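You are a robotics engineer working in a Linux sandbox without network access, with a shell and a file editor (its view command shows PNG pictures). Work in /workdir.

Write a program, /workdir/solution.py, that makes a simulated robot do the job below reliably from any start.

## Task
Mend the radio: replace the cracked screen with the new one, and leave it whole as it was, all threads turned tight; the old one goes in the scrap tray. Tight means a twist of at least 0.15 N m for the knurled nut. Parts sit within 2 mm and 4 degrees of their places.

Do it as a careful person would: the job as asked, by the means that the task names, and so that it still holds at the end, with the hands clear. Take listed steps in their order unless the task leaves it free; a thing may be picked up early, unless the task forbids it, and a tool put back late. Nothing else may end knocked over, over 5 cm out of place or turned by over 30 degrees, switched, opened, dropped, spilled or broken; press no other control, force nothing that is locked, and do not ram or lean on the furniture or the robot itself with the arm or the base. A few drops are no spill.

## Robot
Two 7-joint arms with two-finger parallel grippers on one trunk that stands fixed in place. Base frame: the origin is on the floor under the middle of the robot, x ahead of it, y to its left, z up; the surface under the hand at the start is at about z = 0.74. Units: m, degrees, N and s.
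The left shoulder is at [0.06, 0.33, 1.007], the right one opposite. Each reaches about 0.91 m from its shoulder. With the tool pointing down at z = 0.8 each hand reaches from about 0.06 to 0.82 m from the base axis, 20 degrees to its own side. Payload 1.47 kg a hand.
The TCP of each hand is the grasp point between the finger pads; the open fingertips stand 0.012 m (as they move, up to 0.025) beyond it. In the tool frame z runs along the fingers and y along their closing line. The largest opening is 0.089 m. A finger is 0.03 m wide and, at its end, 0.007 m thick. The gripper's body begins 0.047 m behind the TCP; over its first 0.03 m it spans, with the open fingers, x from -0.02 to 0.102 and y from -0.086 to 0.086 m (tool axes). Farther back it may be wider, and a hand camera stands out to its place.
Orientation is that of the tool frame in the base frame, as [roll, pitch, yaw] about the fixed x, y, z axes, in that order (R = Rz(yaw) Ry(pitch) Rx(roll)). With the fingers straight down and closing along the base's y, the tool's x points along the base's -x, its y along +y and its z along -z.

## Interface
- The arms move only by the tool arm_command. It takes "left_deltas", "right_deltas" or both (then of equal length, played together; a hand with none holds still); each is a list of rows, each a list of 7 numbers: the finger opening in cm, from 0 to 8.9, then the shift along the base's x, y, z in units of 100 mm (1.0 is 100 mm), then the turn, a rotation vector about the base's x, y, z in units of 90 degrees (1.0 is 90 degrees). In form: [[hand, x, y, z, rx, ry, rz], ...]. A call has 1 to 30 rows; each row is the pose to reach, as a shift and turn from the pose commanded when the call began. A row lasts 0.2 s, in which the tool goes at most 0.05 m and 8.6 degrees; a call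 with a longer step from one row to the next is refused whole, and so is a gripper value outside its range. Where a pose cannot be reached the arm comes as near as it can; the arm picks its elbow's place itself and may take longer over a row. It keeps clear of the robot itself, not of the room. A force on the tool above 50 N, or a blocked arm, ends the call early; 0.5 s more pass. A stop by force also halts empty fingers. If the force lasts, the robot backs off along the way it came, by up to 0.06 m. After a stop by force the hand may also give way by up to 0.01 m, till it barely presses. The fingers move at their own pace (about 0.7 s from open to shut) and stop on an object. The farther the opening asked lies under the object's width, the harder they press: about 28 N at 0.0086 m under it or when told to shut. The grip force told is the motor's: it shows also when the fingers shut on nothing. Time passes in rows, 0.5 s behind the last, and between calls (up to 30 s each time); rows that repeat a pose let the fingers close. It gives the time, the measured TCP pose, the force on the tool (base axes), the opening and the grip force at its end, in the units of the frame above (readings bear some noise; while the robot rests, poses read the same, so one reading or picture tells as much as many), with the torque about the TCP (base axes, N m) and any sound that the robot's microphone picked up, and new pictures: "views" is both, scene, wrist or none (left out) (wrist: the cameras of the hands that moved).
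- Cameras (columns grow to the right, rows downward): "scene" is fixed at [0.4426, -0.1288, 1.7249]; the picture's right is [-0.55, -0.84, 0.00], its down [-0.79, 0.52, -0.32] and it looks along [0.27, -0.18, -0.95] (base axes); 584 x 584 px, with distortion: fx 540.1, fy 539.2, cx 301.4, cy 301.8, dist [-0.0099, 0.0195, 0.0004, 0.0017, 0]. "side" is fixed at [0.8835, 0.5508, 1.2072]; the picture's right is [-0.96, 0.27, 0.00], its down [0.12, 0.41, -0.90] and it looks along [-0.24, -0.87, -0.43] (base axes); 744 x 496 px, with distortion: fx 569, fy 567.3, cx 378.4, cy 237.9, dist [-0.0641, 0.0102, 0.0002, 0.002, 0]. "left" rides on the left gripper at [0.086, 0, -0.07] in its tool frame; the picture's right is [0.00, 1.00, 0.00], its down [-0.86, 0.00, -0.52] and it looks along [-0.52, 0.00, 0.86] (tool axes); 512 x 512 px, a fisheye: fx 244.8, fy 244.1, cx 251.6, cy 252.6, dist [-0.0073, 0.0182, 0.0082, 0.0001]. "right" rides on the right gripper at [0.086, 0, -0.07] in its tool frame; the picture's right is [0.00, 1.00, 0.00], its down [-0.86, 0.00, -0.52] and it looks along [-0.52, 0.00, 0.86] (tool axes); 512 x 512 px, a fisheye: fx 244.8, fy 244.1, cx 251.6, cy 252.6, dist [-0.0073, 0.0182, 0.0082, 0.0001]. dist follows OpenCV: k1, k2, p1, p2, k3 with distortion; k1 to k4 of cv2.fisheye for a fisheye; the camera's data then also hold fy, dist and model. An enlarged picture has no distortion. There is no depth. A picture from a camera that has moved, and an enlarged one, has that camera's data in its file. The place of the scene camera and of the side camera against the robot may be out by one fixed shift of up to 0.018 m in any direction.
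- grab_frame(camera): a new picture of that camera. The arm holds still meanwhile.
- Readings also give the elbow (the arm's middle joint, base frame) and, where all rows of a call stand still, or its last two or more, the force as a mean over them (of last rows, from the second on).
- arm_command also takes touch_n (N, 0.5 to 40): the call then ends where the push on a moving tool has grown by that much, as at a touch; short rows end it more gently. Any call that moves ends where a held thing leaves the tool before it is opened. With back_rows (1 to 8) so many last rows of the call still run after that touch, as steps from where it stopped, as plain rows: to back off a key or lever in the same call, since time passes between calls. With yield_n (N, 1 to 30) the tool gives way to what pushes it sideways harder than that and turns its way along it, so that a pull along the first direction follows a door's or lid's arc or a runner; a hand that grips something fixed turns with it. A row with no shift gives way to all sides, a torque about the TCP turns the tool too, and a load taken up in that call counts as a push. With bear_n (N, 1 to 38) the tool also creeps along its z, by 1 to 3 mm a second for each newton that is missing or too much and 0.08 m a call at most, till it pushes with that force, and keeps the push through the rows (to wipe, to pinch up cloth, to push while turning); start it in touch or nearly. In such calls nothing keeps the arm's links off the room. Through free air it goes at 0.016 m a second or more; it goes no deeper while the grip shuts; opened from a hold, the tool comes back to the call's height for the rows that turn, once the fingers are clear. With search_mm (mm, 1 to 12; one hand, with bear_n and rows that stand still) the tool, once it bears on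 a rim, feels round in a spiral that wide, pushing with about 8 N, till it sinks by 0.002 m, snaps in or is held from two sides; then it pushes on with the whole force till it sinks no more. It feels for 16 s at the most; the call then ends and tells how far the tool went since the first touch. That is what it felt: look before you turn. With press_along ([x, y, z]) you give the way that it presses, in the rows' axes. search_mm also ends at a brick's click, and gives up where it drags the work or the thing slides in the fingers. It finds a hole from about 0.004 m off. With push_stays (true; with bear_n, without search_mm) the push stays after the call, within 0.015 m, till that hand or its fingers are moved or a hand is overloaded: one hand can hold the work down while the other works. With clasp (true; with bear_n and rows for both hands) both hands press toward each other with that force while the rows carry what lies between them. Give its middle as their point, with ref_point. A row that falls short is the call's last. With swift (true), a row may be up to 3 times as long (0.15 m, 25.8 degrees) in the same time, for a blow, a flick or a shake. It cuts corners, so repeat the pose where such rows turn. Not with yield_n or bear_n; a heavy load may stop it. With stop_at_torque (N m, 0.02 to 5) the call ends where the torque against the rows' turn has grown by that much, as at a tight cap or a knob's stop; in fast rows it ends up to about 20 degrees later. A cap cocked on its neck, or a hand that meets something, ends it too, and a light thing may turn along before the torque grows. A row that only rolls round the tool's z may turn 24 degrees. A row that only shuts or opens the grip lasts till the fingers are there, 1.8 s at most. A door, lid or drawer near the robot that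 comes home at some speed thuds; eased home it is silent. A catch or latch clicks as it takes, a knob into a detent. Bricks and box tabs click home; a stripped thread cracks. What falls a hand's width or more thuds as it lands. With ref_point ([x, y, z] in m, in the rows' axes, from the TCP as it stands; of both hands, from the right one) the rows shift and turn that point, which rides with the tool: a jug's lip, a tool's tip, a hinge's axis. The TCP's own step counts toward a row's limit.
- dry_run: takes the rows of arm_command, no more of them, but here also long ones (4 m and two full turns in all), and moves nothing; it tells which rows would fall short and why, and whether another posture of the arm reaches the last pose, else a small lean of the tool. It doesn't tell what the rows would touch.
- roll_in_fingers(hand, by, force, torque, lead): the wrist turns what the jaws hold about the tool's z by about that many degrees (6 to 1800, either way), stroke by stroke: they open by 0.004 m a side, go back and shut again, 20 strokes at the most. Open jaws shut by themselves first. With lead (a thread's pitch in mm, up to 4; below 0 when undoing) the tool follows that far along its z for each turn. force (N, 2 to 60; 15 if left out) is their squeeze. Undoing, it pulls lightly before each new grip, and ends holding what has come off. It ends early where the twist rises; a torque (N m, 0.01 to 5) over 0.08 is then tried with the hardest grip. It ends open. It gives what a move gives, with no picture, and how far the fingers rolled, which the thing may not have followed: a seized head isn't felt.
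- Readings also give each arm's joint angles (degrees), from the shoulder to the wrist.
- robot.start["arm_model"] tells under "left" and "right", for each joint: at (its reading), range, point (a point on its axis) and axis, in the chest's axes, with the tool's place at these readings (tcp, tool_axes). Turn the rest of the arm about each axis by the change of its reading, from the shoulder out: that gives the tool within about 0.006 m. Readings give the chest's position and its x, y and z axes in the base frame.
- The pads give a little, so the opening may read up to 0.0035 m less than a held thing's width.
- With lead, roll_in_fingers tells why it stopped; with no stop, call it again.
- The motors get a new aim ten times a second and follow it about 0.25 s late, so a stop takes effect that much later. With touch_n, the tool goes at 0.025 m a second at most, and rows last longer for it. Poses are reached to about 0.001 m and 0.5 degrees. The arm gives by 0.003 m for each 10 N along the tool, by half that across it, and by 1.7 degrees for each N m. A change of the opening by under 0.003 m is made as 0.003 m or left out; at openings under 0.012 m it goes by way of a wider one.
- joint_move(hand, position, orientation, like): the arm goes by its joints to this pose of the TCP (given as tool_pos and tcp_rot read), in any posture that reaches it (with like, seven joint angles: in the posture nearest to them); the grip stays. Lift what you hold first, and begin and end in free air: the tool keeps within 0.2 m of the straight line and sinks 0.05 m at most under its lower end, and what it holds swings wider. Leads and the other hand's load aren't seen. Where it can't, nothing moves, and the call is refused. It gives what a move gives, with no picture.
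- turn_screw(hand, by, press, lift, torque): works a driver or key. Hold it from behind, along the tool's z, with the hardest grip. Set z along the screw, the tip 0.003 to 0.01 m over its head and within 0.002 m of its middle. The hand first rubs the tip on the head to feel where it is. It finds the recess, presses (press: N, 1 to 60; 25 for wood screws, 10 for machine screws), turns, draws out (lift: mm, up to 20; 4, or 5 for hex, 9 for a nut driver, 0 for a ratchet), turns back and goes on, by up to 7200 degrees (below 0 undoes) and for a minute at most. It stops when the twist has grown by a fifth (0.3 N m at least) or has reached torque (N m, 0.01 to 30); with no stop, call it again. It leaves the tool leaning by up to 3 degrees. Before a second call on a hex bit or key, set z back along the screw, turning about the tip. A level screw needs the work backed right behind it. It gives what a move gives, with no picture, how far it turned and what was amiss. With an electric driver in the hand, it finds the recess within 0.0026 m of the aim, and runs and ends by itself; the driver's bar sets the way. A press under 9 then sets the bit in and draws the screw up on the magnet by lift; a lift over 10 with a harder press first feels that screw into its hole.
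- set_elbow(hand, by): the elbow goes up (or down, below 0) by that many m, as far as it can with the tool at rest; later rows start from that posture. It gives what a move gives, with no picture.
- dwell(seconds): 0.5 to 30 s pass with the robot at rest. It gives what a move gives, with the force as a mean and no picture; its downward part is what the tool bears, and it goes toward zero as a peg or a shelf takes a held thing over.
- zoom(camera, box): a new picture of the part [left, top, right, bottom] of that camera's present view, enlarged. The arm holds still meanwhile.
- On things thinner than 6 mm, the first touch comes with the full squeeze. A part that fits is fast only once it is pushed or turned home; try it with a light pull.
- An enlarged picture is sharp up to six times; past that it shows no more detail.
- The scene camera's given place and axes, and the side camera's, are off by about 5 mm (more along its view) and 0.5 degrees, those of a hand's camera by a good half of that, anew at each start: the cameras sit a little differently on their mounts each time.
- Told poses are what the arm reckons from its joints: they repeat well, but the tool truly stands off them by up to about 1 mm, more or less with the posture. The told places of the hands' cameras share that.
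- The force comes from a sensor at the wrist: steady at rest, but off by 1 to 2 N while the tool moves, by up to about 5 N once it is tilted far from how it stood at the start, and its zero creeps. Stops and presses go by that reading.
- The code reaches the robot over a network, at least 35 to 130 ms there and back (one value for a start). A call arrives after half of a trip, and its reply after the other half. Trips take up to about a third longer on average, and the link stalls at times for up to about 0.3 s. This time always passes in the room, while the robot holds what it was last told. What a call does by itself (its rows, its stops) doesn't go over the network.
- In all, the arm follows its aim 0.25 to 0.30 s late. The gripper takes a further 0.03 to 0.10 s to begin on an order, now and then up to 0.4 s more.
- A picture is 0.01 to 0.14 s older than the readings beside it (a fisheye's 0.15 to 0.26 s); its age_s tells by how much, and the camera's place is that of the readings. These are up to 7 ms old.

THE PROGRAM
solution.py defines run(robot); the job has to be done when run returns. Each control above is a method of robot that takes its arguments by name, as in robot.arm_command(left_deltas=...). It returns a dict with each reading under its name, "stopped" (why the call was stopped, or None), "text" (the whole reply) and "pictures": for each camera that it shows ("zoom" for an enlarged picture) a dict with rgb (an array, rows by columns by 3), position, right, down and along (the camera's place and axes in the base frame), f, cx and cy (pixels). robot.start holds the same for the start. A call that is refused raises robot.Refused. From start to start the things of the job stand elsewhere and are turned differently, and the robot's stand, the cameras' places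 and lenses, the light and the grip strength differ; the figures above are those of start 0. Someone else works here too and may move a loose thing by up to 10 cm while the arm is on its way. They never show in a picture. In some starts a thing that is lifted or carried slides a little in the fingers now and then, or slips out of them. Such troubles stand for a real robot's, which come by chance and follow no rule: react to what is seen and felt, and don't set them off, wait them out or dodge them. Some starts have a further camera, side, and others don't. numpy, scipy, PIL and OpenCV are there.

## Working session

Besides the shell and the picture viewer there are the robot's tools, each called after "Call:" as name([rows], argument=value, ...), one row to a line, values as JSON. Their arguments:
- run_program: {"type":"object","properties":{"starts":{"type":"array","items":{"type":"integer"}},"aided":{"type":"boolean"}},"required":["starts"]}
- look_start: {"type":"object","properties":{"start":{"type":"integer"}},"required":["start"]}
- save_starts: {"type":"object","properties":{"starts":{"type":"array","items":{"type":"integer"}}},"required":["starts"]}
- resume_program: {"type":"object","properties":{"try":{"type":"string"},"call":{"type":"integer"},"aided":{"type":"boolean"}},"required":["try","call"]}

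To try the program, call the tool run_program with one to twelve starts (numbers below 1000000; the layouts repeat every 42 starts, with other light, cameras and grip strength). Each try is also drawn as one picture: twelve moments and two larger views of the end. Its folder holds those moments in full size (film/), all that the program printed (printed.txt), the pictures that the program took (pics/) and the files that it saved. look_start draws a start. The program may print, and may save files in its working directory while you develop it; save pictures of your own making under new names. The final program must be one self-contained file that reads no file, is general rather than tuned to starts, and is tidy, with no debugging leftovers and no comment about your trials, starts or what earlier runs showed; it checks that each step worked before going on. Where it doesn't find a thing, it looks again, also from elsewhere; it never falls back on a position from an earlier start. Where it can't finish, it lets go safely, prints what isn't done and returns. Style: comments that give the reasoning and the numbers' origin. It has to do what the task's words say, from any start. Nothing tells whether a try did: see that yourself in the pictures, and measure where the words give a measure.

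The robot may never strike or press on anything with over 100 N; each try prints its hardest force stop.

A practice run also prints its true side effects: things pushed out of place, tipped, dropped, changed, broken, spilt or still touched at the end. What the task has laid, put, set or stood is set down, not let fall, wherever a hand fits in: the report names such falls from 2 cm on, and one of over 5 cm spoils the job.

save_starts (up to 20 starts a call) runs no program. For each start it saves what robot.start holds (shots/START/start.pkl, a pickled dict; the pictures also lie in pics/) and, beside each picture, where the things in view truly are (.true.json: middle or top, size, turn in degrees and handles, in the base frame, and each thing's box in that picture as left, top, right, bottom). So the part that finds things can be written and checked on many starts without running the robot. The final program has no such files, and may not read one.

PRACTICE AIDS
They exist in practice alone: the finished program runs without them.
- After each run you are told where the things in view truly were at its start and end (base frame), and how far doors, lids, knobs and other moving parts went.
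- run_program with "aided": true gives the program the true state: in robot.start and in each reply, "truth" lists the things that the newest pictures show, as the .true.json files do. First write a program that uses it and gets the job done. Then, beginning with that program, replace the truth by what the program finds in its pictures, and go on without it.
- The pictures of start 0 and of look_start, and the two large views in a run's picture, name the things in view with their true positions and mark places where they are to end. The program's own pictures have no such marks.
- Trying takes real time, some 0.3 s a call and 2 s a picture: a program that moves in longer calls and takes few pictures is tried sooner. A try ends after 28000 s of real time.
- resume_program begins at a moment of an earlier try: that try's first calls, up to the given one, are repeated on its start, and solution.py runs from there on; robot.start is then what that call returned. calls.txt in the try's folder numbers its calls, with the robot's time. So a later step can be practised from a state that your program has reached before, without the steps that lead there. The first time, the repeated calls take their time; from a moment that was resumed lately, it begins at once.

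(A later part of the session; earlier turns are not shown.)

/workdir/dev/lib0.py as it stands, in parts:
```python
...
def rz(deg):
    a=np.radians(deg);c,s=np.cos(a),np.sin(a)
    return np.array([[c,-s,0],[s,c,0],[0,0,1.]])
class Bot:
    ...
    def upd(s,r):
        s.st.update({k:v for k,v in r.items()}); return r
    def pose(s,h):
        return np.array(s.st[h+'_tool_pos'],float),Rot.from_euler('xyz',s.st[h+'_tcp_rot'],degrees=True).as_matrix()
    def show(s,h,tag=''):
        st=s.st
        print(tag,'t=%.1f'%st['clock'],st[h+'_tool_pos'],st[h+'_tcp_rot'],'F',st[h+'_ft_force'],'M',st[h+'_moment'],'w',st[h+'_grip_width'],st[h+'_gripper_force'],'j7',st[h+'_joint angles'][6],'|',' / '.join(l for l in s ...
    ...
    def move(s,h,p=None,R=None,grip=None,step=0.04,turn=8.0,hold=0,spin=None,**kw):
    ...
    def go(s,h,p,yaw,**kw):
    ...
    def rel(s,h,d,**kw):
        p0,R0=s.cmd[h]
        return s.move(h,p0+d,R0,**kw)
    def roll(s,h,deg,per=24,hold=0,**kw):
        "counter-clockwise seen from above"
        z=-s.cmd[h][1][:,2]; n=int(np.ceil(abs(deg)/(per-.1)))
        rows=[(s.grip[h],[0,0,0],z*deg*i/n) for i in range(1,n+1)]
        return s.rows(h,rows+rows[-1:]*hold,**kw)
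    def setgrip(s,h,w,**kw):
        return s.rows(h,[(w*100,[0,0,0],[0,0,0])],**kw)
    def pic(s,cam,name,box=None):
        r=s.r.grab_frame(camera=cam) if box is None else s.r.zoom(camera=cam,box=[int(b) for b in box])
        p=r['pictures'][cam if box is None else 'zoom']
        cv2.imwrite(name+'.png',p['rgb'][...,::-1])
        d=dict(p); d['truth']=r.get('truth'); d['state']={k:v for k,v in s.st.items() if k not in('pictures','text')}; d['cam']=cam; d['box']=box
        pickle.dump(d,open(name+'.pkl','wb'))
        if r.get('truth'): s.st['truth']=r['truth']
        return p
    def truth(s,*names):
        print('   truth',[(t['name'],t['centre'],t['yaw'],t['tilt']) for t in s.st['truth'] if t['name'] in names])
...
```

```bash
cd /workdir; d=$(ls -d runs/* | tail -1); echo $d; sed 's/stopped in row \([0-9]*\) (right hand): the force.*/touch\1/' $d/printed.txt; tail -1 $d/calls.txt
```

```text
runs/012_start0
   truth [('radio body', [0.632, -0.317, 0.773], -63.0, 0), ('new screen', [0.694, -0.12, 0.749], -157.0, 0), ('cracked screen', [0.573, -0.347, 0.77], -63.0, 0)]
grip t=349.1 [0.5599, -0.0404, 0.7721] [-179.7, -0.2, 116.9] F [0.4, 0.4, -0.3] M [-0.07, 0.06, -0.01] w 0.0 20.5 j7 -54.1 | 
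   truth [('radio body', [0.632, -0.317, 0.773], -63.0, 0), ('cracked screen', [0.573, -0.347, 0.77], -63.0, 0)]
touch (0, 0) t=354.6 [0.5744, -0.3474, 0.8044] [-179.8, -0.1, 116.9] F [0.6, 0.7, 0.3] M [-0.08, 0.11, 0.0] w 0.0 20.7 j7 -83.0 | touch3
     local [ 0.2825  0.7385 64.4   ]
   bear t=357.3 [0.5739, -0.3479, 0.8048] [-179.8, 0.0, 116.9] F [-0.3, -0.7, 5.6] M [-0.07, 0.12, 0.02] w 0.0 22.3 j7 -82.9 | 
     local [ 0.501  0.066 64.8  ]
touch (0.001, 0) t=361.0 [0.5741, -0.3475, 0.8047] [-179.7, -0.1, 116.9] F [0.4, 0.2, 0.3] M [-0.06, 0.09, 0.0] w 0.0 20.8 j7 -83.1 | touch3
     local [ 0.2354  0.4258 64.7   ]
   bear t=363.7 [0.574, -0.3477, 0.8047] [-179.9, -0.1, 117.0] F [0.5, 1.4, 3.6] M [-0.08, 0.09, -0.01] w 0.0 22.3 j7 -83.2 | 
     local [ 0.3682  0.2459 64.7   ]
touch (0.002, 0) t=367.2 [0.5744, -0.3489, 0.8047] [-179.7, -0.1, 116.9] F [0.2, 0.2, 0.6] M [-0.09, 0.08, -0.01] w 0.0 20.9 j7 -83.5 | touch2
     local [ 1.619   0.0575 64.7   ]
   bear t=369.9 [0.5745, -0.3489, 0.8047] [-179.9, -0.1, 117.0] F [-1.0, 0.8, 5.5] M [-0.07, 0.09, -0.03] w 0.0 23.0 j7 -83.5 | 
     local [ 1.6644  0.1467 64.7   ]
touch (0.003, 0) t=373.3 [0.5743, -0.3505, 0.8046] [-179.7, -0.1, 116.9] F [0.1, 0.2, 0.7] M [-0.1, 0.09, -0.01] w 0.0 21.0 j7 -83.9 | touch2
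     local [ 2.9992 -0.7579 64.6   ]
   bear t=376.0 [0.5745, -0.3504, 0.8046] [-179.8, -0.1, 116.9] F [-1.5, -0.2, 4.3] M [-0.1, 0.11, 0.0] w 0.0 21.6 j7 -83.9 | 
     local [ 3.0009 -0.5343 64.6   ]
touch (-0.002, 0) t=379.4 [0.5727, -0.3471, 0.8049] [-179.8, -0.1, 116.9] F [0.7, 0.4, 0.5] M [-0.08, 0.06, 0.0] w 0.0 21.1 j7 -83.6 | touch2
     local [-0.7566 -0.64   64.9   ]
   bear t=382.1 [0.5732, -0.3467, 0.8046] [-179.8, 0.0, 116.9] F [-0.5, -0.9, 6.0] M [-0.09, 0.12, -0.01] w 0.0 21.9 j7 -83.5 | 
     local [-0.886  -0.0129 64.6   ]
touch (0, 0.001) t=385.6 [0.5739, -0.3473, 0.805] [-179.7, -0.1, 116.9] F [0.5, 0.1, 0.7] M [-0.11, 0.09, 0.0] w 0.0 20.3 j7 -83.9 | touch3
     local [-0.0336  0.3384 65.    ]
   bear t=388.3 [0.5739, -0.347, 0.805] [-179.7, -0.1, 116.9] F [-1.4, -0.3, 4.4] M [-0.11, 0.12, -0.01] w 0.0 22.2 j7 -83.9 | 
     local [-0.3009  0.4746 65.    ]
touch (0, 0.002) t=391.8 [0.5756, -0.3456, 0.8049] [-179.7, -0.1, 116.9] F [0.5, 0.5, 0.4] M [-0.08, 0.1, 0.0] w 0.0 20.6 j7 -84.1 | touch3
     local [-0.7765  2.6249 64.9   ]
   bear t=394.4 [0.5756, -0.3457, 0.8048] [-179.8, -0.1, 116.9] F [-1.2, 0.0, 4.3] M [-0.1, 0.16, -0.01] w 0.0 21.7 j7 -84.0 | 
     local [-0.6874  2.5795 64.8   ]
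touch (0, -0.001) t=398.0 [0.5732, -0.348, 0.8047] [-179.9, -0.1, 116.9] F [0.6, 0.8, 0.7] M [-0.05, 0.07, -0.01] w 0.0 21.8 j7 -84.3 | touch3
     local [ 0.2723 -0.6031 64.7   ]
   bear t=400.6 [0.5734, -0.3482, 0.8047] [179.9, 0.0, 116.9] F [1.7, 0.6, 3.4] M [-0.04, 0.08, -0.01] w 0.0 22.3 j7 -84.3 | 
     local [ 0.5413 -0.5157 64.7   ]
touch (0, -0.002) t=404.2 [0.572, -0.3479, 0.8047] [-179.9, -0.1, 116.9] F [0.6, 0.3, 0.5] M [-0.08, 0.06, -0.01] w 0.0 20.6 j7 -84.5 | touch3
     local [-0.3616 -1.6269 64.7   ]
   bear t=406.8 [0.5713, -0.3485, 0.8047] [-180.0, 0.0, 116.9] F [0.6, -0.5, 4.0] M [-0.07, 0.1, 0.01] w 0.0 22.2 j7 -84.5 | 
     local [-0.1447 -2.523  64.7   ]
touch t=410.2 [0.5763, -0.3491, 0.8046] [-179.9, -0.1, 116.9] F [0.1, 0.2, 0.3] M [-0.07, 0.06, 0.01] w 0.0 20.5 j7 -85.0 | touch2
   search t=427.5 [0.5721, -0.3497, 0.8046] [-179.9, 0.1, 116.8] F [1.5, -2.9, 5.9] M [-0.1, 0.12, 0.01] w 0.0 22.2 j7 -85.3 | 
     local [ 1.2877 -2.355  64.6   ]
   truth [('radio body', [0.632, -0.317, 0.773], -63.0, 0), ('cracked screen', [0.573, -0.347, 0.77], -63.0, 0)]
   truth [('radio body', [0.632, -0.317, 0.773], -63.0, 0), ('cracked screen', [0.574, -0.346, 0.77], -63.0, 0)]
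grip t=436.7 [0.5593, -0.1474, 0.7649] [180.0, 0.0, 117.0] F [-1.0, -0.5, 2.4] M [-0.08, 0.17, 0.01] w 0.0 22.7 j7 -62.7 | 
   truth [('radio body', [0.632, -0.317, 0.773], -63.0, 0), ('screen frame', [0.575, -0.347, 0.775], -63.0, 0)]
touch (0, 0) t=442.0 [0.5731, -0.3452, 0.8047] [180.0, 0.0, 116.9] F [0.5, 0.3, 0.2] M [-0.08, 0.09, 0.0] w 0.0 22.5 j7 -85.5 | touch4
     local [-2.2679  0.579  64.7   ]
   bear t=444.6 [0.5732, -0.3452, 0.8047] [180.0, 0.0, 116.9] F [-1.3, -0.2, 4.4] M [-0.06, 0.15, 0.0] w 0.0 21.7 j7 -85.5 | 
     local [-2.2225  0.6681 64.7   ]
touch (0.001, 0) t=446.9 [0.5738, -0.3484, 0.8047] [180.0, 0.0, 116.9] F [0.4, 0.3, 0.3] M [-0.06, 0.09, 0.0] w 0.0 23.0 j7 -86.0 | touch4
     local [ 0.9011 -0.2501 64.7   ]
   bear t=449.5 [0.5738, -0.3484, 0.8047] [180.0, 0.0, 116.9] F [-2.3, -0.5, 6.4] M [-0.04, 0.18, 0.02] w 0.0 22.2 j7 -86.0 | 
     local [ 0.9011 -0.2501 64.7   ]
touch (0.002, 0) t=451.8 [0.575, -0.349, 0.8048] [180.0, -0.1, 116.9] F [0.6, 0.4, 0.0] M [-0.07, 0.08, -0.01] w 0.0 23.0 j7 -86.3 | touch4
     local [ 1.9805  0.5468 64.8   ]
   bear t=454.5 [0.5751, -0.349, 0.8048] [180.0, 0.0, 116.9] F [-1.6, 0.0, 4.2] M [-0.09, 0.13, 0.0] w 0.0 22.4 j7 -86.3 | 
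     local [ 2.0259  0.6359 64.8   ]
touch (-0.002, 0) t=456.7 [0.5724, -0.3456, 0.8048] [180.0, 0.0, 116.9] F [0.6, 0.2, 0.2] M [-0.06, 0.08, 0.0] w 0.0 23.3 j7 -86.0 | touch4
     local [-2.2293 -0.2263 64.8   ]
   bear t=459.4 [0.5724, -0.3456, 0.8048] [180.0, 0.0, 116.9] F [-1.5, -0.3, 4.5] M [-0.07, 0.13, 0.0] w 0.0 22.3 j7 -86.0 | 
     local [-2.2293 -0.2263 64.8   ]
touch (0, 0.001) t=461.7 [0.5746, -0.3464, 0.8046] [179.9, 0.0, 116.9] F [0.5, 0.7, 0.1] M [-0.1, 0.09, 0.0] w 0.0 23.5 j7 -86.3 | touch4
     local [-0.5177  1.3707 64.6   ]
   bear t=464.3 [0.5745, -0.3466, 0.8046] [179.8, 0.0, 116.9] F [-0.7, 1.2, 5.7] M [-0.06, 0.11, -0.01] w 0.0 22.7 j7 -86.3 | 
     local [-0.3849  1.1908 64.6   ]
touch (0, 0.002) t=466.6 [0.576, -0.3469, 0.8046] [179.9, 0.0, 116.9] F [0.6, 0.6, -0.2] M [-0.1, 0.09, 0.0] w 0.0 22.6 j7 -86.5 | touch4
     local [ 0.5634  2.3911 64.6   ]
   bear t=469.3 [0.5758, -0.3469, 0.8046] [179.8, 0.0, 117.0] F [0.4, 1.2, 3.6] M [-0.07, 0.09, -0.03] w 0.0 22.6 j7 -86.5 | 
     local [ 0.4726  2.2129 64.6   ]
touch (0, -0.002) t=471.6 [0.5714, -0.3484, 0.8048] [179.9, 0.0, 116.9] F [0.6, 0.6, 0.4] M [-0.06, 0.08, -0.01] w 0.0 22.3 j7 -86.7 | touch4
     local [-0.1884 -2.3885 64.8   ]
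   bear t=474.2 [0.5718, -0.3484, 0.8048] [179.9, 0.0, 116.9] F [-1.3, 0.0, 4.5] M [-0.06, 0.11, 0.0] w 0.0 22.0 j7 -86.7 | 
     local [-0.0069 -2.0321 64.8   ]
touch (0, 0) t=476.4 [0.573, -0.3479, 0.8047] [-180.0, 0.0, 116.9] F [0.6, 0.5, 0.4] M [-0.09, 0.08, 0.01] w 0.0 22.6 j7 -86.8 | touch4
     local [ 0.0924 -0.7359 64.7   ]
   bear t=479.1 [0.5731, -0.3479, 0.8047] [-180.0, 0.0, 116.9] F [-1.3, -0.1, 4.7] M [-0.06, 0.14, 0.01] w 0.0 21.4 j7 -86.8 | 
     local [ 0.1378 -0.6468 64.7   ]
   truth [('radio body', [0.633, -0.317, 0.773], -63.0, 0), ('screen frame', [0.575, -0.347, 0.775], -63.0, 0), ('cracked screen', [0.574, -0.347, 0.77], -63.0, 0)]
292 482.2 s zoom
```

View /workdir/runs/012_start0/film.png

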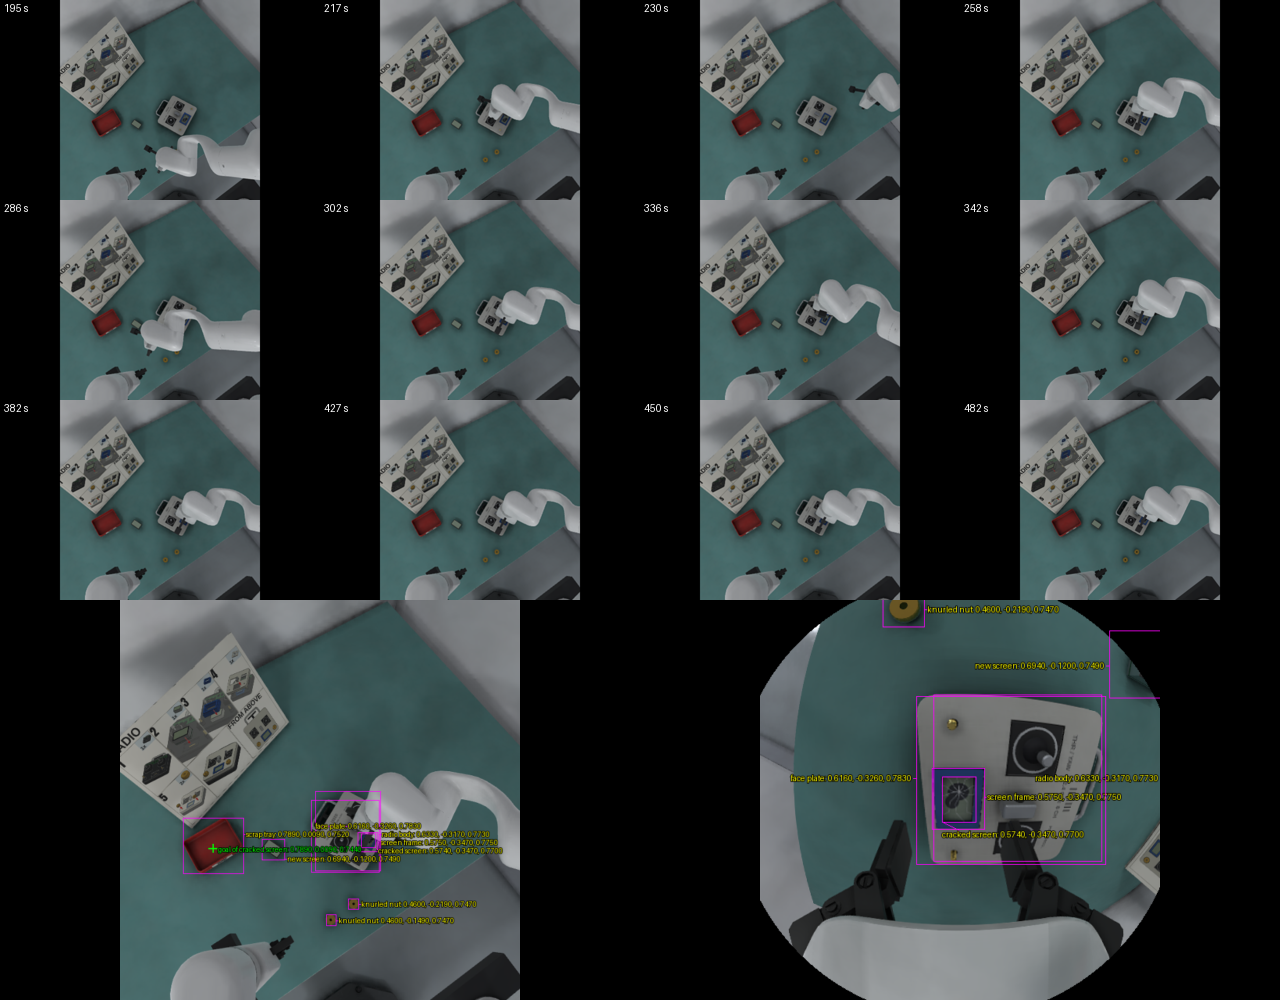

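```bash
cd /workdir; sed -n '105,135p' runs/011_start0/calls.txt | tr '\n' ';'; echo; sed -n '105,135p' runs/012_start0/calls.txt | tr '\n' ';'; echo; sed -n '205,212p' runs/012_start0/calls.txt | tr '\n' ';'
```

```text
105 192.3 s arm_command;106 194.2 s arm_command;107 195.2 s arm_command;108 195.3 s zoom;109 196.8 s arm_command;110 196.8 s grab_frame;111 202.0 s arm_command;112 202.8 s arm_command;113 202.9 s zoom;114 206.1 s arm_command;115 206.2 s zoom;116 209.3 s arm_command;117 209.4 s zoom;118 212.5 s arm_command;119 212.6 s zoom;120 215.8 s arm_command;121 216.9 s arm_command;122 217.0 s grab_frame;123 218.3 s arm_command;124 219.6 s arm_command;125 220.8 s arm_command;126 222.1 s arm_command;127 223.4 s arm_command;128 225.4 s arm_command;129 225.5 s grab_frame;130 225.7 s zoom;131 227.8 s arm_command;132 229.2 s arm_command;133 231.1 s arm_command;134 232.2 s arm_command;135 232.4 s grab_frame;
105 192.3 s arm_command;106 194.2 s arm_command;107 195.2 s arm_command;108 195.3 s zoom;109 196.8 s arm_command;110 196.8 s grab_frame;111 202.0 s arm_command;112 202.8 s arm_command;113 202.9 s zoom;114 206.1 s arm_command;115 206.2 s zoom;116 209.3 s arm_command;117 209.4 s zoom;118 212.5 s arm_command;119 212.6 s zoom;120 215.8 s arm_command;121 216.9 s arm_command;122 217.0 s grab_frame;123 218.3 s arm_command;124 219.6 s arm_command;125 220.8 s arm_command;126 222.1 s arm_command;127 223.4 s arm_command;128 224.7 s arm_command;129 224.8 s grab_frame;130 224.9 s zoom;131 227.8 s arm_command;132 230.1 s arm_command;133 232.2 s arm_command;134 233.5 s arm_command;135 233.6 s grab_frame;
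205 335.9 s zoom;206 339.0 s arm_command;207 339.1 s zoom;208 342.2 s arm_command;209 342.3 s zoom;210 342.5 s grab_frame;211 345.6 s arm_command;212 347.1 s arm_command;
```

```bash
cd /workdir; cat > dev/e7.py <<'E'
def run(robot):
    b=Bot(robot); h='right'
    yaw=-63; R=rz(yaw); c=np.array([.6143,-.3264,.74])
    for k,(pk,n) in enumerate([(np.array([.46,-.1493,.74]),np.array([.5993,-.4062,.74])),(np.array([.46,-.2193,.74]),np.array([.5412,-.2927,.74])+[.0015,0,0])]):
        b.go(h,pk+[0,0,.09],27,grip=.04); b.move(h,pk+[0,0,.028],step=.02); b.setgrip(h,.01); b.show(h,'grip')
        b.move(h,pk+[0,0,.10]); b.go(h,n+[0,0,.10],27)
        b.roll(h,b.st['right_joint angles'][6]+150); b.show(h,'wound')
        b.move(h,n+[0,0,.083]); b.pic(h,'n%d'%k,[176,200,336,360]); b.truth('knurled nut','radio body')
        b.move(h,n+[0,0,.068],step=.002,touch_n=3); b.show(h,'touch')
        b.rel(h,[0,0,-.001],hold=2); b.show(h,'press')
        b.pic(h,'m%d'%k,[176,200,336,360]); b.truth('knurled nut','radio body')
        for i in range(12):
            r=b.roll(h,-300,per=12 if i in(0,) or i>=6 else 24,stop_at_torque=.1,hold=2); b.show(h,'turned')
            if i<2:
                b.rel(h,[0,0,.003],hold=3); b.show(h,'pull'); b.rel(h,[0,0,-.003])
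            if r['stopped']:
                for j in range(8):
                    b.roll(h,-2,hold=3); b.show(h,'   +2')
                    if abs(b.st['right_moment'][2])>.28: break
                b.pic(h,'t%d'%k,[176,200,336,360]); b.truth('knurled nut','radio body')
                b.setgrip(h,.036); break
            b.setgrip(h,.036)
            b.roll(h,300); b.rel(h,[0,0,-.0008]); 
            b.setgrip(h,.01)
        b.rel(h,[0,0,.06]); b.pic(h,'u%d'%k,[176,200,336,360]); b.truth('knurled nut','radio body')
E
cat dev/lib0.py dev/e7.py > solution.py
```

```text
(no output)
```

Call:
resume_program(try="runs/010_start0", call=109, aided=true)

```text
start 0: the program ran to its end; ended at 370 s after 101 calls; force stops 0; side effects: none; picture: runs/013_start0/film.png
truly, at the start (base frame, m): radio body middle [0.633, -0.318, 0.773], turned -63.0 degrees; new screen middle [0.694, -0.12, 0.749], turned -157.0 degrees; screen frame middle [0.574, -0.348, 0.775], turned -63.0 degrees; face plate middle [0.615, -0.327, 0.783], turned -63.0 degrees; knurled nut middle [0.541, -0.293, 0.789], turned -63.0 degrees; knurled nut middle [0.6, -0.407, 0.789], turned -63.0 degrees; cracked screen middle [0.574, -0.348, 0.77], turned -63.0 degrees; scrap top [0.789, 0.009, 0.744], turned -90.0 degrees; scrap tray middle [0.789, 0.009, 0.752], turned -90.0 degrees
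truly, at the end (base frame, m): radio body middle [0.632, -0.318, 0.773], turned -63.0 degrees; new screen middle [0.694, -0.12, 0.749], turned -157.0 degrees; screen frame middle [0.573, -0.348, 0.775], turned -63.0 degrees; face plate middle [0.614, -0.326, 0.783], turned -62.0 degrees; knurled nut middle [0.541, -0.293, 0.792], turned -29.0 degrees; knurled nut middle [0.599, -0.407, 0.789], turned -66.0 degrees; cracked screen middle [0.573, -0.348, 0.77], turned -63.0 degrees; scrap top [0.789, 0.009, 0.744], turned -90.0 degrees; scrap tray middle [0.789, 0.009, 0.752], turned -90.0 degrees
0.293, 0.8114] [-179.9, 0.1, 171.4] F [-3.9, -0.6, 4.2] M [-0.09, 0.11, -0.02] w 0.0237 28.0 j7 -131.2 | 
   truth [('radio body', [0.632, -0.318, 0.773], -63.0, 0), ('knurled nut', [0.54, -0.293, 0.795], 172.0, 0), ('knurled nut', [0.599, -0.406, 0.789], -66.0, 0)]
turned t=321.5 [0.5414, -0.292, 0.8105] [179.8, 0.2, -128.4] F [-1.9, 1.1, 0.7] M [-0.05, 0.13, 0.02] w 0.0237 28.3 j7 140.1 | 
pull t=322.9 [0.5418, -0.2922, 0.8118] [179.6, 0.2, -128.5] F [-0.6, 1.1, -4.9] M [-0.01, 0.25, -0.02] w 0.0237 27.6 j7 139.9 | 
turned t=335.0 [0.541, -0.2922, 0.8089] [180.0, 0.4, -128.7] F [-2.2, 0.9, -0.2] M [-0.1, 0.06, 0.0] w 0.0241 27.7 j7 139.5 | 
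pull t=336.5 [0.5417, -0.2923, 0.8107] [179.8, 0.3, -128.4] F [-1.8, 1.3, -3.7] M [-0.04, 0.15, -0.02] w 0.0241 28.1 j7 139.1 | 
turned t=348.5 [0.5414, -0.2926, 0.808] [179.9, 0.4, -128.5] F [-1.9, 2.2, -0.3] M [-0.08, 0.03, -0.02] w 0.0248 27.8 j7 138.8 | 
turned t=356.0 [0.542, -0.2936, 0.8075] [-179.8, 0.0, 156.3] F [0.2, 1.0, 0.9] M [-0.06, 0.06, 0.0] w 0.0248 28.3 j7 -119.9 | stopped in row 3 (right hand): the torque grew by the amount asked; the commanded pose is now the measured one
   +2 t=357.5 [0.542, -0.2937, 0.8075] [-179.8, 0.0, 154.7] F [0.5, 0.2, -0.1] M [-0.06, 0.06, -0.01] w 0.0248 27.8 j7 -118.4 | 
   +2 t=358.9 [0.542, -0.2937, 0.8075] [-179.8, 0.0, 152.5] F [0.6, 0.1, -0.2] M [-0.09, 0.09, 0.01] w 0.0248 27.5 j7 -116.5 | 
   +2 t=360.4 [0.5419, -0.2937, 0.8075] [-179.8, 0.0, 150.4] F [0.4, 0.2, -0.2] M [-0.07, 0.07, 0.02] w 0.0248 27.9 j7 -114.7 | 
   +2 t=362.0 [0.5419, -0.2938, 0.8075] [-179.8, 0.0, 148.6] F [0.6, 0.4, -0.2] M [-0.07, 0.09, 0.02] w 0.0248 28.1 j7 -113.1 | 
   +2 t=363.5 [0.5419, -0.2938, 0.8075] [-179.8, 0.0, 146.4] F [0.5, 0.5, -0.1] M [-0.11, 0.09, 0.01] w 0.0248 28.0 j7 -111.2 | 
   +2 t=364.9 [0.5419, -0.2939, 0.8075] [-179.8, 0.0, 144.6] F [0.5, 0.5, -0.1] M [-0.1, 0.09, 0.02] w 0.0248 27.2 j7 -109.6 | 
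   +2 t=366.4 [0.5418, -0.2939, 0.8075] [-179.8, 0.0, 142.6] F [0.4, 0.0, -0.1] M [-0.05, 0.07, 0.01] w 0.0248 28.1 j7 -107.9 | 
   +2 t=367.9 [0.5418, -0.294, 0.8075] [-179.8, 0.0, 140.5] F [0.4, 0.3, -0.1] M [-0.09, 0.11, 0.02] w 0.0248 27.7 j7 -106.0 | 
   truth [('radio body', [0.632, -0.318, 0.773], -63.0, 0), ('knurled nut', [0.541, -0.293, 0.792], -29.0, 0), ('knurled nut', [0.599, -0.407, 0.789], -66.0, 0)]
   truth [('radio body', [0.632, -0.318, 0.773], -63.0, 0), ('knurled nut', [0.541, -0.293, 0.792], -29.0, 0), ('knurled nut', [0.599, -0.407, 0.789], -66.0, 0)]
```

```bash
cd /workdir; d=$(ls -d runs/* | tail -1); echo $d; sed 's/stopped in row \([0-9]*\) (right hand): the force.*/touch\1/' $d/printed.txt | head -42; tail -1 $d/calls.txt
```

```text
runs/013_start0
grip t=200.5 [0.4599, -0.149, 0.768] [180.0, 0.1, 27.1] F [0.5, 0.1, 0.1] M [-0.03, 0.07, 0.01] w 0.0241 28.3 j7 24.0 | 
wound t=205.8 [0.5991, -0.4062, 0.8398] [-179.8, 0.1, 163.8] F [0.4, 0.1, -0.1] M [-0.02, 0.06, 0.01] w 0.0241 28.1 j7 -137.8 | 
   truth [('radio body', [0.632, -0.317, 0.773], -63.0, 0), ('knurled nut', [0.46, -0.219, 0.747], 28.0, 0), ('knurled nut', [0.6, -0.406, 0.803], 161.0, 0)]
touch t=208.8 [0.599, -0.4063, 0.8147] [-179.8, 0.1, 163.6] F [-0.2, 0.1, 0.1] M [-0.06, 0.04, 0.0] w 0.0241 28.0 j7 -136.7 | touch7
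press t=210.0 [0.599, -0.4063, 0.8147] [-179.8, 0.1, 163.6] F [-0.5, 0.0, 2.5] M [-0.02, 0.01, -0.01] w 0.0241 28.1 j7 -136.7 | 
   truth [('radio body', [0.632, -0.317, 0.773], -63.0, 0), ('knurled nut', [0.46, -0.219, 0.747], 28.0, 0), ('knurled nut', [0.599, -0.406, 0.795], 161.0, 0)]
turned t=216.4 [0.5995, -0.4065, 0.8138] [-180.0, 0.2, -136.3] F [0.3, 0.3, 0.1] M [0.01, 0.02, -0.02] w 0.0241 28.0 j7 136.9 | 
pull t=217.9 [0.5992, -0.4063, 0.8147] [180.0, 0.0, -136.2] F [0.6, 1.2, -5.2] M [-0.1, 0.08, 0.04] w 0.0241 27.4 j7 136.9 | 
turned t=229.6 [0.5988, -0.4064, 0.8117] [-179.9, 0.1, -136.2] F [0.6, 0.8, 0.3] M [-0.11, 0.03, -0.03] w 0.0248 28.0 j7 136.5 | 
pull t=231.1 [0.5992, -0.4058, 0.8141] [-179.9, 0.2, -136.2] F [1.0, 2.4, -5.4] M [-0.05, 0.03, 0.0] w 0.0248 27.7 j7 136.4 | 
turned t=243.4 [0.599, -0.4069, 0.8108] [-179.9, 0.2, -136.3] F [-1.3, -1.7, 0.1] M [-0.1, 0.03, 0.0] w 0.0248 27.7 j7 136.3 | 
turned t=253.3 [0.5996, -0.4064, 0.8107] [-179.8, 0.3, -136.2] F [0.7, 0.2, 0.1] M [-0.06, 0.04, -0.02] w 0.0237 27.8 j7 136.5 | 
turned t=264.1 [0.5992, -0.4063, 0.8094] [-179.9, -0.1, -136.4] F [0.5, 0.8, 0.0] M [-0.08, 0.0, -0.02] w 0.0248 27.8 j7 136.9 | 
turned t=274.8 [0.5995, -0.4063, 0.8088] [-180.0, 0.2, -136.4] F [0.6, -0.2, 0.1] M [-0.04, 0.07, -0.02] w 0.0248 28.2 j7 136.5 | 
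turned t=285.9 [0.5991, -0.4064, 0.8076] [-179.9, 0.2, -49.9] F [-0.4, 0.1, 0.0] M [-0.1, 0.09, 0.0] w 0.0237 28.1 j7 57.5 | stopped in row 20 (right hand): the torque grew by the amount asked; the commanded pose is now the measured one
   +2 t=287.3 [0.5991, -0.4064, 0.8076] [-179.9, 0.2, -51.9] F [0.2, 0.0, 0.2] M [-0.05, 0.11, 0.02] w 0.0237 28.0 j7 59.2 | 
   +2 t=288.8 [0.5991, -0.4064, 0.8076] [-179.9, 0.2, -54.0] F [0.6, -0.1, 0.2] M [-0.03, 0.09, -0.01] w 0.0237 28.0 j7 61.1 | 
   +2 t=290.2 [0.5991, -0.4064, 0.8076] [-179.9, 0.2, -55.8] F [1.1, 0.1, -0.1] M [-0.01, 0.13, 0.0] w 0.0237 27.9 j7 62.7 | 
   +2 t=291.7 [0.5991, -0.4064, 0.8076] [-179.9, 0.2, -57.9] F [0.7, 0.5, 0.2] M [-0.06, 0.09, 0.02] w 0.0237 28.0 j7 64.6 | 
   +2 t=293.2 [0.5992, -0.4063, 0.8076] [-179.9, 0.2, -59.9] F [0.7, 0.3, -0.1] M [-0.05, 0.08, 0.01] w 0.0237 27.9 j7 66.4 | 
   +2 t=294.7 [0.5992, -0.4063, 0.8076] [-179.9, 0.2, -62.0] F [0.5, 0.2, -0.1] M [-0.09, 0.09, 0.03] w 0.0237 27.7 j7 68.3 | 
   +2 t=296.1 [0.5992, -0.4063, 0.8076] [-179.9, 0.2, -63.9] F [0.5, 0.4, 0.1] M [-0.05, 0.11, 0.02] w 0.0237 28.1 j7 69.9 | 
   +2 t=297.6 [0.5992, -0.4063, 0.8076] [-179.9, 0.2, -65.8] F [0.7, 0.8, 0.0] M [-0.09, 0.1, 0.03] w 0.0237 27.7 j7 71.7 | 
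   truth [('radio body', [0.632, -0.318, 0.773], -63.0, 0), ('knurled nut', [0.46, -0.219, 0.747], 28.0, 0), ('knurled nut', [0.599, -0.406, 0.789], -66.0, 0)]
   truth [('radio body', [0.632, -0.318, 0.773], -63.0, 0), ('knurled nut', [0.46, -0.219, 0.747], 28.0, 0), ('knurled nut', [0.599, -0.406, 0.789], -66.0, 0)]
grip t=306.1 [0.4593, -0.2196, 0.7664] [-179.9, 0.4, 26.9] F [0.6, 0.3, -0.1] M [-0.06, 0.08, 0.0] w 0.0237 28.1 j7 9.9 | 
wound t=310.7 [0.5423, -0.2926, 0.8389] [-180.0, 0.2, 171.6] F [0.4, 0.5, -0.1] M [-0.09, 0.07, 0.0] w 0.0237 28.2 j7 -132.9 | 
   truth [('radio body', [0.632, -0.318, 0.773], -63.0, 0), ('knurled nut', [0.542, -0.292, 0.806], 172.0, 0), ('knurled nut', [0.599, -0.406, 0.789], -66.0, 0)]
touch t=313.8 [0.5413, -0.2931, 0.8114] [-179.9, 0.2, 171.4] F [0.6, 0.8, 0.1] M [-0.11, 0.09, -0.01] w 0.0237 27.9 j7 -131.2 | touch8
press t=315.1 [0.5414, -0.293, 0.8114] [-179.9, 0.1, 171.4] F [-3.9, -0.6, 4.2] M [-0.09, 0.11, -0.02] w 0.0237 28.0 j7 -131.2 | 
   truth [('radio body', [0.632, -0.318, 0.773], -63.0, 0), ('knurled nut', [0.54, -0.293, 0.795], 172.0, 0), ('knurled nut', [0.599, -0.406, 0.789], -66.0, 0)]
turned t=321.5 [0.5414, -0.292, 0.8105] [179.8, 0.2, -128.4] F [-1.9, 1.1, 0.7] M [-0.05, 0.13, 0.02] w 0.0237 28.3 j7 140.1 | 
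pull t=322.9 [0.5418, -0.2922, 0.8118] [179.6, 0.2, -128.5] F [-0.6, 1.1, -4.9] M [-0.01, 0.25, -0.02] w 0.0237 27.6 j7 139.9 | 
turned t=335.0 [0.541, -0.2922, 0.8089] [180.0, 0.4, -128.7] F [-2.2, 0.9, -0.2] M [-0.1, 0.06, 0.0] w 0.0241 27.7 j7 139.5 | 
pull t=336.5 [0.5417, -0.2923, 0.8107] [179.8, 0.3, -128.4] F [-1.8, 1.3, -3.7] M [-0.04, 0.15, -0.02] w 0.0241 28.1 j7 139.1 | 
turned t=348.5 [0.5414, -0.2926, 0.808] [179.9, 0.4, -128.5] F [-1.9, 2.2, -0.3] M [-0.08, 0.03, -0.02] w 0.0248 27.8 j7 138.8 | 
turned t=356.0 [0.542, -0.2936, 0.8075] [-179.8, 0.0, 156.3] F [0.2, 1.0, 0.9] M [-0.06, 0.06, 0.0] w 0.0248 28.3 j7 -119.9 | stopped in row 3 (right hand): the torque grew by the amount asked; the commanded pose is now the measured one
   +2 t=357.5 [0.542, -0.2937, 0.8075] [-179.8, 0.0, 154.7] F [0.5, 0.2, -0.1] M [-0.06, 0.06, -0.01] w 0.0248 27.8 j7 -118.4 | 
   +2 t=358.9 [0.542, -0.2937, 0.8075] [-179.8, 0.0, 152.5] F [0.6, 0.1, -0.2] M [-0.09, 0.09, 0.01] w 0.0248 27.5 j7 -116.5 | 
   +2 t=360.4 [0.5419, -0.2937, 0.8075] [-179.8, 0.0, 150.4] F [0.4, 0.2, -0.2] M [-0.07, 0.07, 0.02] w 0.0248 27.9 j7 -114.7 | 
   +2 t=362.0 [0.5419, -0.2938, 0.8075] [-179.8, 0.0, 148.6] F [0.6, 0.4, -0.2] M [-0.07, 0.09, 0.02] w 0.0248 28.1 j7 -113.1 | 
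   +2 t=363.5 [0.5419, -0.2938, 0.8075] [-179.8, 0.0, 146.4] F [0.5, 0.5, -0.1] M [-0.11, 0.09, 0.01] w 0.0248 28.0 j7 -111.2 | 
210 370.3 s zoom
```

```bash
cd /workdir; cat > dev/e8.py <<'E'
def run(robot):
    b=Bot(robot); h='right'
    n=np.array([.5992,-.4064,.74])
    b.go(h,n+[0,0,.11],27,grip=.04); b.roll(h,b.st['right_joint angles'][6]+150)
    b.move(h,n+[0,0,.070],step=.02); b.setgrip(h,.01); b.show(h,'grip')
    tot=0
    for j in range(40):
        b.roll(h,-10,hold=2); tot+=10; b.show(h,'   +%d'%tot)
        if abs(b.st['right_moment'][2])>.1: break
        if tot%290==0:
            b.setgrip(h,.036); b.roll(h,290); b.setgrip(h,.01)
    for j in range(10):
        b.roll(h,-3,hold=2); tot+=3; b.show(h,'   +%d'%tot)
        if j%3==2: b.pic(h,'t%d'%j); b.truth('knurled nut','radio body')
    b.rel(h,[0,0,-.005],step=.001,hold=2); b.show(h,'press')
    for j in range(12):
        b.roll(h,-3,hold=2); tot+=3; b.show(h,'   +%d'%tot)
        if j%3==2: b.pic(h,'u%d'%j); b.truth('knurled nut','radio body')
    b.setgrip(h,.036); b.rel(h,[0,0,.05])
E
cat dev/lib0.py dev/e8.py > solution.py
```

```text
(no output)
```

Call:
resume_program(try="runs/013_start0", call=210, aided=true)

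```text
start 0: the program ran to its end; ended at 437 s after 52 calls; force stops 0; side effects: none; picture: runs/014_start0/film.png
truly, at the start (base frame, m): radio body middle [0.633, -0.318, 0.773], turned -63.0 degrees; new screen middle [0.694, -0.12, 0.749], turned -157.0 degrees; screen frame middle [0.574, -0.348, 0.775], turned -63.0 degrees; face plate middle [0.615, -0.327, 0.783], turned -63.0 degrees; knurled nut middle [0.541, -0.293, 0.789], turned -63.0 degrees; knurled nut middle [0.6, -0.407, 0.789], turned -63.0 degrees; cracked screen middle [0.574, -0.348, 0.77], turned -63.0 degrees; scrap top [0.789, 0.009, 0.744], turned -90.0 degrees; scrap tray middle [0.789, 0.009, 0.752], turned -90.0 degrees
truly, at the end (base frame, m): radio body middle [0.631, -0.317, 0.773], turned -64.0 degrees; new screen middle [0.694, -0.12, 0.749], turned -157.0 degrees; screen frame middle [0.572, -0.346, 0.775], turned -64.0 degrees; face plate middle [0.613, -0.326, 0.783], turned -64.0 degrees; knurled nut middle [0.54, -0.29, 0.792], turned 44.0 degrees; knurled nut middle [0.596, -0.405, 0.789], turned 124.0 degrees; cracked screen middle [0.572, -0.346, 0.77], turned -64.0 degrees; scrap top [0.789, 0.009, 0.744], turned -90.0 degrees; scrap tray middle [0.789, 0.009, 0.752], turned -90.0 degrees
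), ('knurled nut', [0.597, -0.406, 0.789], 127.0, 0)]
   +180 t=415.4 [0.5986, -0.4072, 0.8098] [179.9, 0.0, -23.9] F [-1.7, -1.6, -0.2] M [-0.12, 0.07, 0.28] w 0.0244 27.6 j7 26.9 | 
press t=417.7 [0.5988, -0.4072, 0.8098] [179.8, 0.0, -24.0] F [-7.0, -1.3, 6.7] M [-0.01, 0.15, 0.06] w 0.0244 27.8 j7 27.2 | 
   +183 t=419.0 [0.5992, -0.4073, 0.8099] [179.5, 0.0, -26.9] F [-5.2, -2.0, 5.8] M [-0.16, 0.24, 0.22] w 0.0248 27.9 j7 30.0 | 
   +186 t=420.2 [0.5996, -0.4077, 0.8098] [179.5, -0.2, -29.9] F [-3.0, -2.3, 4.5] M [-0.01, 0.16, 0.16] w 0.0248 27.9 j7 32.8 | 
   +189 t=421.5 [0.5998, -0.4082, 0.8096] [179.8, -0.2, -32.9] F [-1.2, -2.8, 2.5] M [-0.1, 0.11, 0.2] w 0.0248 28.2 j7 35.2 | 
   truth [('radio body', [0.631, -0.318, 0.773], -64.0, 0), ('knurled nut', [0.54, -0.291, 0.792], 45.0, 0), ('knurled nut', [0.596, -0.406, 0.789], 126.0, 0)]
   +192 t=422.9 [0.6, -0.4086, 0.8096] [179.8, -0.6, -36.0] F [-1.2, -3.7, 2.1] M [-0.04, 0.1, 0.1] w 0.0248 27.8 j7 38.2 | 
   +195 t=424.3 [0.6004, -0.4091, 0.8096] [179.7, -0.2, -38.9] F [-0.6, -4.3, 1.7] M [-0.11, 0.08, 0.18] w 0.0248 28.7 j7 40.7 | 
   +198 t=425.5 [0.6002, -0.4092, 0.8095] [179.6, -0.2, -42.1] F [-0.6, -4.4, 2.1] M [-0.17, 0.15, 0.14] w 0.0248 27.8 j7 43.6 | 
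   truth [('radio body', [0.631, -0.318, 0.773], -64.0, 0), ('knurled nut', [0.54, -0.291, 0.792], 45.0, 0), ('knurled nut', [0.596, -0.406, 0.789], 126.0, 0)]
   +201 t=426.9 [0.6, -0.4095, 0.8092] [179.8, -0.3, -45.3] F [-1.2, -4.1, 2.3] M [-0.23, 0.21, 0.02] w 0.0248 27.9 j7 46.4 | 
   +204 t=428.2 [0.5995, -0.4093, 0.8091] [179.7, -0.1, -48.2] F [-1.3, -4.4, 1.9] M [-0.11, 0.11, 0.04] w 0.0244 27.6 j7 49.0 | 
   +207 t=429.5 [0.5994, -0.4096, 0.8088] [179.9, -0.2, -51.2] F [-2.9, -3.6, 2.4] M [-0.06, 0.04, -0.01] w 0.0241 27.5 j7 51.6 | 
   truth [('radio body', [0.631, -0.318, 0.773], -64.0, 0), ('knurled nut', [0.54, -0.291, 0.792], 45.0, 0), ('knurled nut', [0.596, -0.406, 0.789], 126.0, 0)]
   +210 t=430.9 [0.5993, -0.4098, 0.8086] [179.9, -0.5, -53.8] F [-3.4, -3.9, 3.2] M [-0.06, 0.19, 0.17] w 0.0237 28.0 j7 54.2 | 
   +213 t=432.1 [0.5991, -0.4099, 0.8084] [179.9, -0.4, -56.9] F [-3.9, -4.5, 2.1] M [-0.19, 0.03, 0.29] w 0.0241 27.6 j7 56.9 | 
   +216 t=433.4 [0.5989, -0.4097, 0.8082] [179.6, -0.1, -59.6] F [-4.6, -4.9, 2.7] M [-0.13, -0.02, 0.3] w 0.0241 27.6 j7 59.3 | 
   truth [('radio body', [0.631, -0.317, 0.773], -64.0, 0), ('knurled nut', [0.54, -0.29, 0.792], 44.0, 0), ('knurled nut', [0.596, -0.405, 0.789], 124.0, 0)]
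```

```bash
cd /workdir; d=$(ls -d runs/* | tail -1); echo $d; sed 's/stopped in row \([0-9]*\) (right hand): the force.*/touch\1/' $d/printed.txt | head -n -14; tail -1 $d/calls.txt
```

```text
runs/014_start0
grip t=382.6 [0.5988, -0.4073, 0.8095] [179.8, 0.0, 156.0] F [0.1, -0.9, 0.2] M [-0.07, 0.13, 0.0] w 0.0244 28.2 j7 -136.3 | 
   +10 t=383.9 [0.5989, -0.4072, 0.8095] [179.9, -0.1, 145.8] F [-0.3, -1.7, -0.1] M [-0.03, 0.04, -0.03] w 0.0244 28.0 j7 -127.2 | 
   +20 t=385.2 [0.5991, -0.4071, 0.8095] [179.9, -0.2, 136.1] F [-0.8, -2.0, 0.0] M [-0.05, 0.03, 0.0] w 0.0244 28.0 j7 -118.0 | 
   +30 t=387.2 [0.5992, -0.407, 0.8095] [179.9, -0.2, 126.0] F [0.6, 0.9, 0.0] M [-0.13, 0.08, -0.01] w 0.0244 28.2 j7 -109.0 | 
   +40 t=388.5 [0.5988, -0.4068, 0.8096] [179.8, 0.0, 115.9] F [1.0, 1.2, -0.2] M [-0.18, 0.16, 0.01] w 0.0241 28.0 j7 -99.8 | 
   +50 t=389.8 [0.599, -0.4067, 0.8096] [179.8, -0.1, 105.8] F [1.7, 1.1, -0.6] M [-0.1, 0.07, 0.02] w 0.0241 27.5 j7 -90.8 | 
   +60 t=391.0 [0.599, -0.4065, 0.8099] [179.9, -0.1, 96.0] F [0.3, 0.8, -1.6] M [-0.11, 0.08, 0.02] w 0.0241 28.1 j7 -82.0 | 
   +70 t=392.3 [0.5992, -0.4066, 0.8096] [180.0, -0.3, 85.9] F [1.0, 0.5, -1.3] M [-0.12, 0.1, 0.0] w 0.0241 28.2 j7 -73.2 | 
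   +80 t=393.6 [0.5989, -0.4066, 0.8095] [179.8, -0.1, 75.7] F [1.3, 0.2, -0.8] M [-0.05, 0.17, -0.02] w 0.0241 27.6 j7 -63.9 | 
   +90 t=394.8 [0.5987, -0.4065, 0.8096] [179.7, -0.1, 65.9] F [0.5, 0.4, -1.2] M [-0.06, -0.02, -0.02] w 0.0241 28.4 j7 -54.3 | 
   +100 t=396.1 [0.5986, -0.4063, 0.81] [179.7, -0.1, 55.8] F [0.7, 1.0, -1.7] M [-0.11, 0.09, 0.0] w 0.0241 27.5 j7 -45.3 | 
   +110 t=397.4 [0.5988, -0.4066, 0.8096] [179.8, -0.1, 46.1] F [0.6, 0.6, 0.0] M [-0.11, 0.06, -0.01] w 0.0241 27.4 j7 -36.7 | 
   +120 t=398.6 [0.5986, -0.4066, 0.8095] [179.7, -0.1, 35.8] F [0.2, 0.5, 0.0] M [-0.17, 0.0, -0.01] w 0.0241 27.8 j7 -27.4 | 
   +130 t=399.9 [0.5985, -0.4066, 0.8096] [179.8, 0.0, 26.1] F [0.2, 0.5, -0.1] M [-0.17, 0.03, -0.03] w 0.0241 27.3 j7 -18.7 | 
   +140 t=401.2 [0.5994, -0.4067, 0.8095] [179.7, 0.0, 15.7] F [-0.1, -0.8, 0.0] M [-0.08, 0.05, 0.04] w 0.0241 28.4 j7 -9.2 | 
   +150 t=402.4 [0.599, -0.4067, 0.8096] [179.7, 0.2, 6.1] F [-0.2, 0.9, 0.1] M [-0.05, 0.06, 0.13] w 0.0241 28.2 j7 -0.6 | 
   +153 t=403.7 [0.5989, -0.4066, 0.8099] [179.8, 0.2, 3.2] F [0.0, 0.8, 0.0] M [-0.06, 0.05, 0.09] w 0.0241 27.6 j7 1.9 | 
   +156 t=405.0 [0.5988, -0.4068, 0.8103] [179.8, 0.2, 0.1] F [-0.4, 0.4, -0.1] M [-0.06, 0.08, 0.13] w 0.0237 28.0 j7 4.7 | 
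   +159 t=406.2 [0.5988, -0.407, 0.8101] [179.9, 0.3, -2.6] F [-0.3, 0.2, 0.0] M [0.1, 0.09, 0.12] w 0.0237 27.6 j7 7.8 | 
   truth [('radio body', [0.631, -0.318, 0.773], -63.0, 0), ('knurled nut', [0.54, -0.292, 0.792], 45.0, 0), ('knurled nut', [0.597, -0.407, 0.789], 141.0, 0)]
   +162 t=407.6 [0.5991, -0.4071, 0.81] [179.8, 0.0, -5.8] F [-1.0, -1.5, -0.1] M [-0.12, 0.15, 0.19] w 0.0241 27.9 j7 10.8 | 
   +165 t=408.9 [0.5991, -0.4071, 0.8099] [179.8, 0.0, -8.8] F [-1.6, -2.5, -0.1] M [0.06, 0.06, 0.19] w 0.0241 27.9 j7 13.5 | 
   +168 t=410.1 [0.5989, -0.4071, 0.8099] [179.8, 0.1, -11.9] F [-0.7, -0.9, 0.0] M [-0.05, 0.12, 0.14] w 0.0241 27.9 j7 16.2 | 
   truth [('radio body', [0.631, -0.318, 0.773], -64.0, 0), ('knurled nut', [0.54, -0.292, 0.792], 45.0, 0), ('knurled nut', [0.597, -0.406, 0.789], 134.0, 0)]
   +171 t=411.5 [0.599, -0.4072, 0.8099] [179.7, 0.2, -14.6] F [-1.3, -1.3, 0.0] M [-0.21, 0.1, 0.11] w 0.0241 28.0 j7 18.8 | 
   +174 t=412.8 [0.5989, -0.4072, 0.8099] [179.7, 0.3, -17.4] F [-1.8, -2.2, 0.0] M [-0.11, 0.06, 0.29] w 0.0241 28.2 j7 21.3 | 
   +177 t=414.0 [0.5986, -0.4071, 0.8099] [179.6, 0.0, -20.8] F [-1.8, -1.7, 0.0] M [0.02, 0.09, 0.25] w 0.0241 27.6 j7 24.5 | 
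   truth [('radio body', [0.631, -0.318, 0.773], -64.0, 0), ('knurled nut', [0.54, -0.291, 0.792], 45.0, 0), ('knurled nut', [0.597, -0.406, 0.789], 127.0, 0)]
   +180 t=415.4 [0.5986, -0.4072, 0.8098] [179.9, 0.0, -23.9] F [-1.7, -1.6, -0.2] M [-0.12, 0.07, 0.28] w 0.0244 27.6 j7 26.9 | 
press t=417.7 [0.5988, -0.4072, 0.8098] [179.8, 0.0, -24.0] F [-7.0, -1.3, 6.7] M [-0.01, 0.15, 0.06] w 0.0244 27.8 j7 27.2 | 
   +183 t=419.0 [0.5992, -0.4073, 0.8099] [179.5, 0.0, -26.9] F [-5.2, -2.0, 5.8] M [-0.16, 0.24, 0.22] w 0.0248 27.9 j7 30.0 | 
   +186 t=420.2 [0.5996, -0.4077, 0.8098] [179.5, -0.2, -29.9] F [-3.0, -2.3, 4.5] M [-0.01, 0.16, 0.16] w 0.0248 27.9 j7 32.8 | 
262 437.4 s arm_command
```

```bash
cd /workdir; cat > dev/e9.py <<'E'
def run(robot):
    b=Bot(robot); h='right'
    b.pic(h,'t'); b.truth('knurled nut','radio body')
    n=np.array([t['centre'] for t in b.st['truth'] if t['name']=='knurled nut' and t['centre'][1]>-.35][0]); n[2]=.74
    b.go(h,n+[0,0,.11],27,grip=.04); b.roll(h,b.st['right_joint angles'][6]+150)
    b.move(h,n+[0,0,.072],step=.02)
    for i in range(3):
        b.setgrip(h,.01); b.roll(h,-300); b.show(h,'turned'); b.setgrip(h,.036); b.roll(h,300); b.rel(h,[0,0,-.0008])
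    b.pic(h,'t0'); b.truth('knurled nut','radio body')
    b.roll(h,-150)
    for i in range(3):
        r=b.upd(robot.roll_in_fingers(hand=h,by=360,force=30,torque=.25,lead=1.0)); b.show(h,'rif'); print({k:v for k,v in r.items() if k not in robot.start})
        b.pic(h,'t0'); b.truth('knurled nut','radio body')
    b.cmd[h]=b.pose(h)
    b.setgrip(h,.01)
    for j in range(6):
        b.roll(h,-4,hold=2); m=[b.st['right_moment'][2]]
        for q in range(5):
            r=b.upd(robot.dwell(seconds=.5)); m.append(b.st['right_moment'][2])
        print(m,{k:v for k,v in r.items() if k not in robot.start})
        b.pic(h,'t0'); b.truth('knurled nut','radio body')
    b.setgrip(h,.036); b.rel(h,[0,0,.05])
E
cat dev/lib0.py dev/e9.py > solution.py
```

```text
(no output)
```

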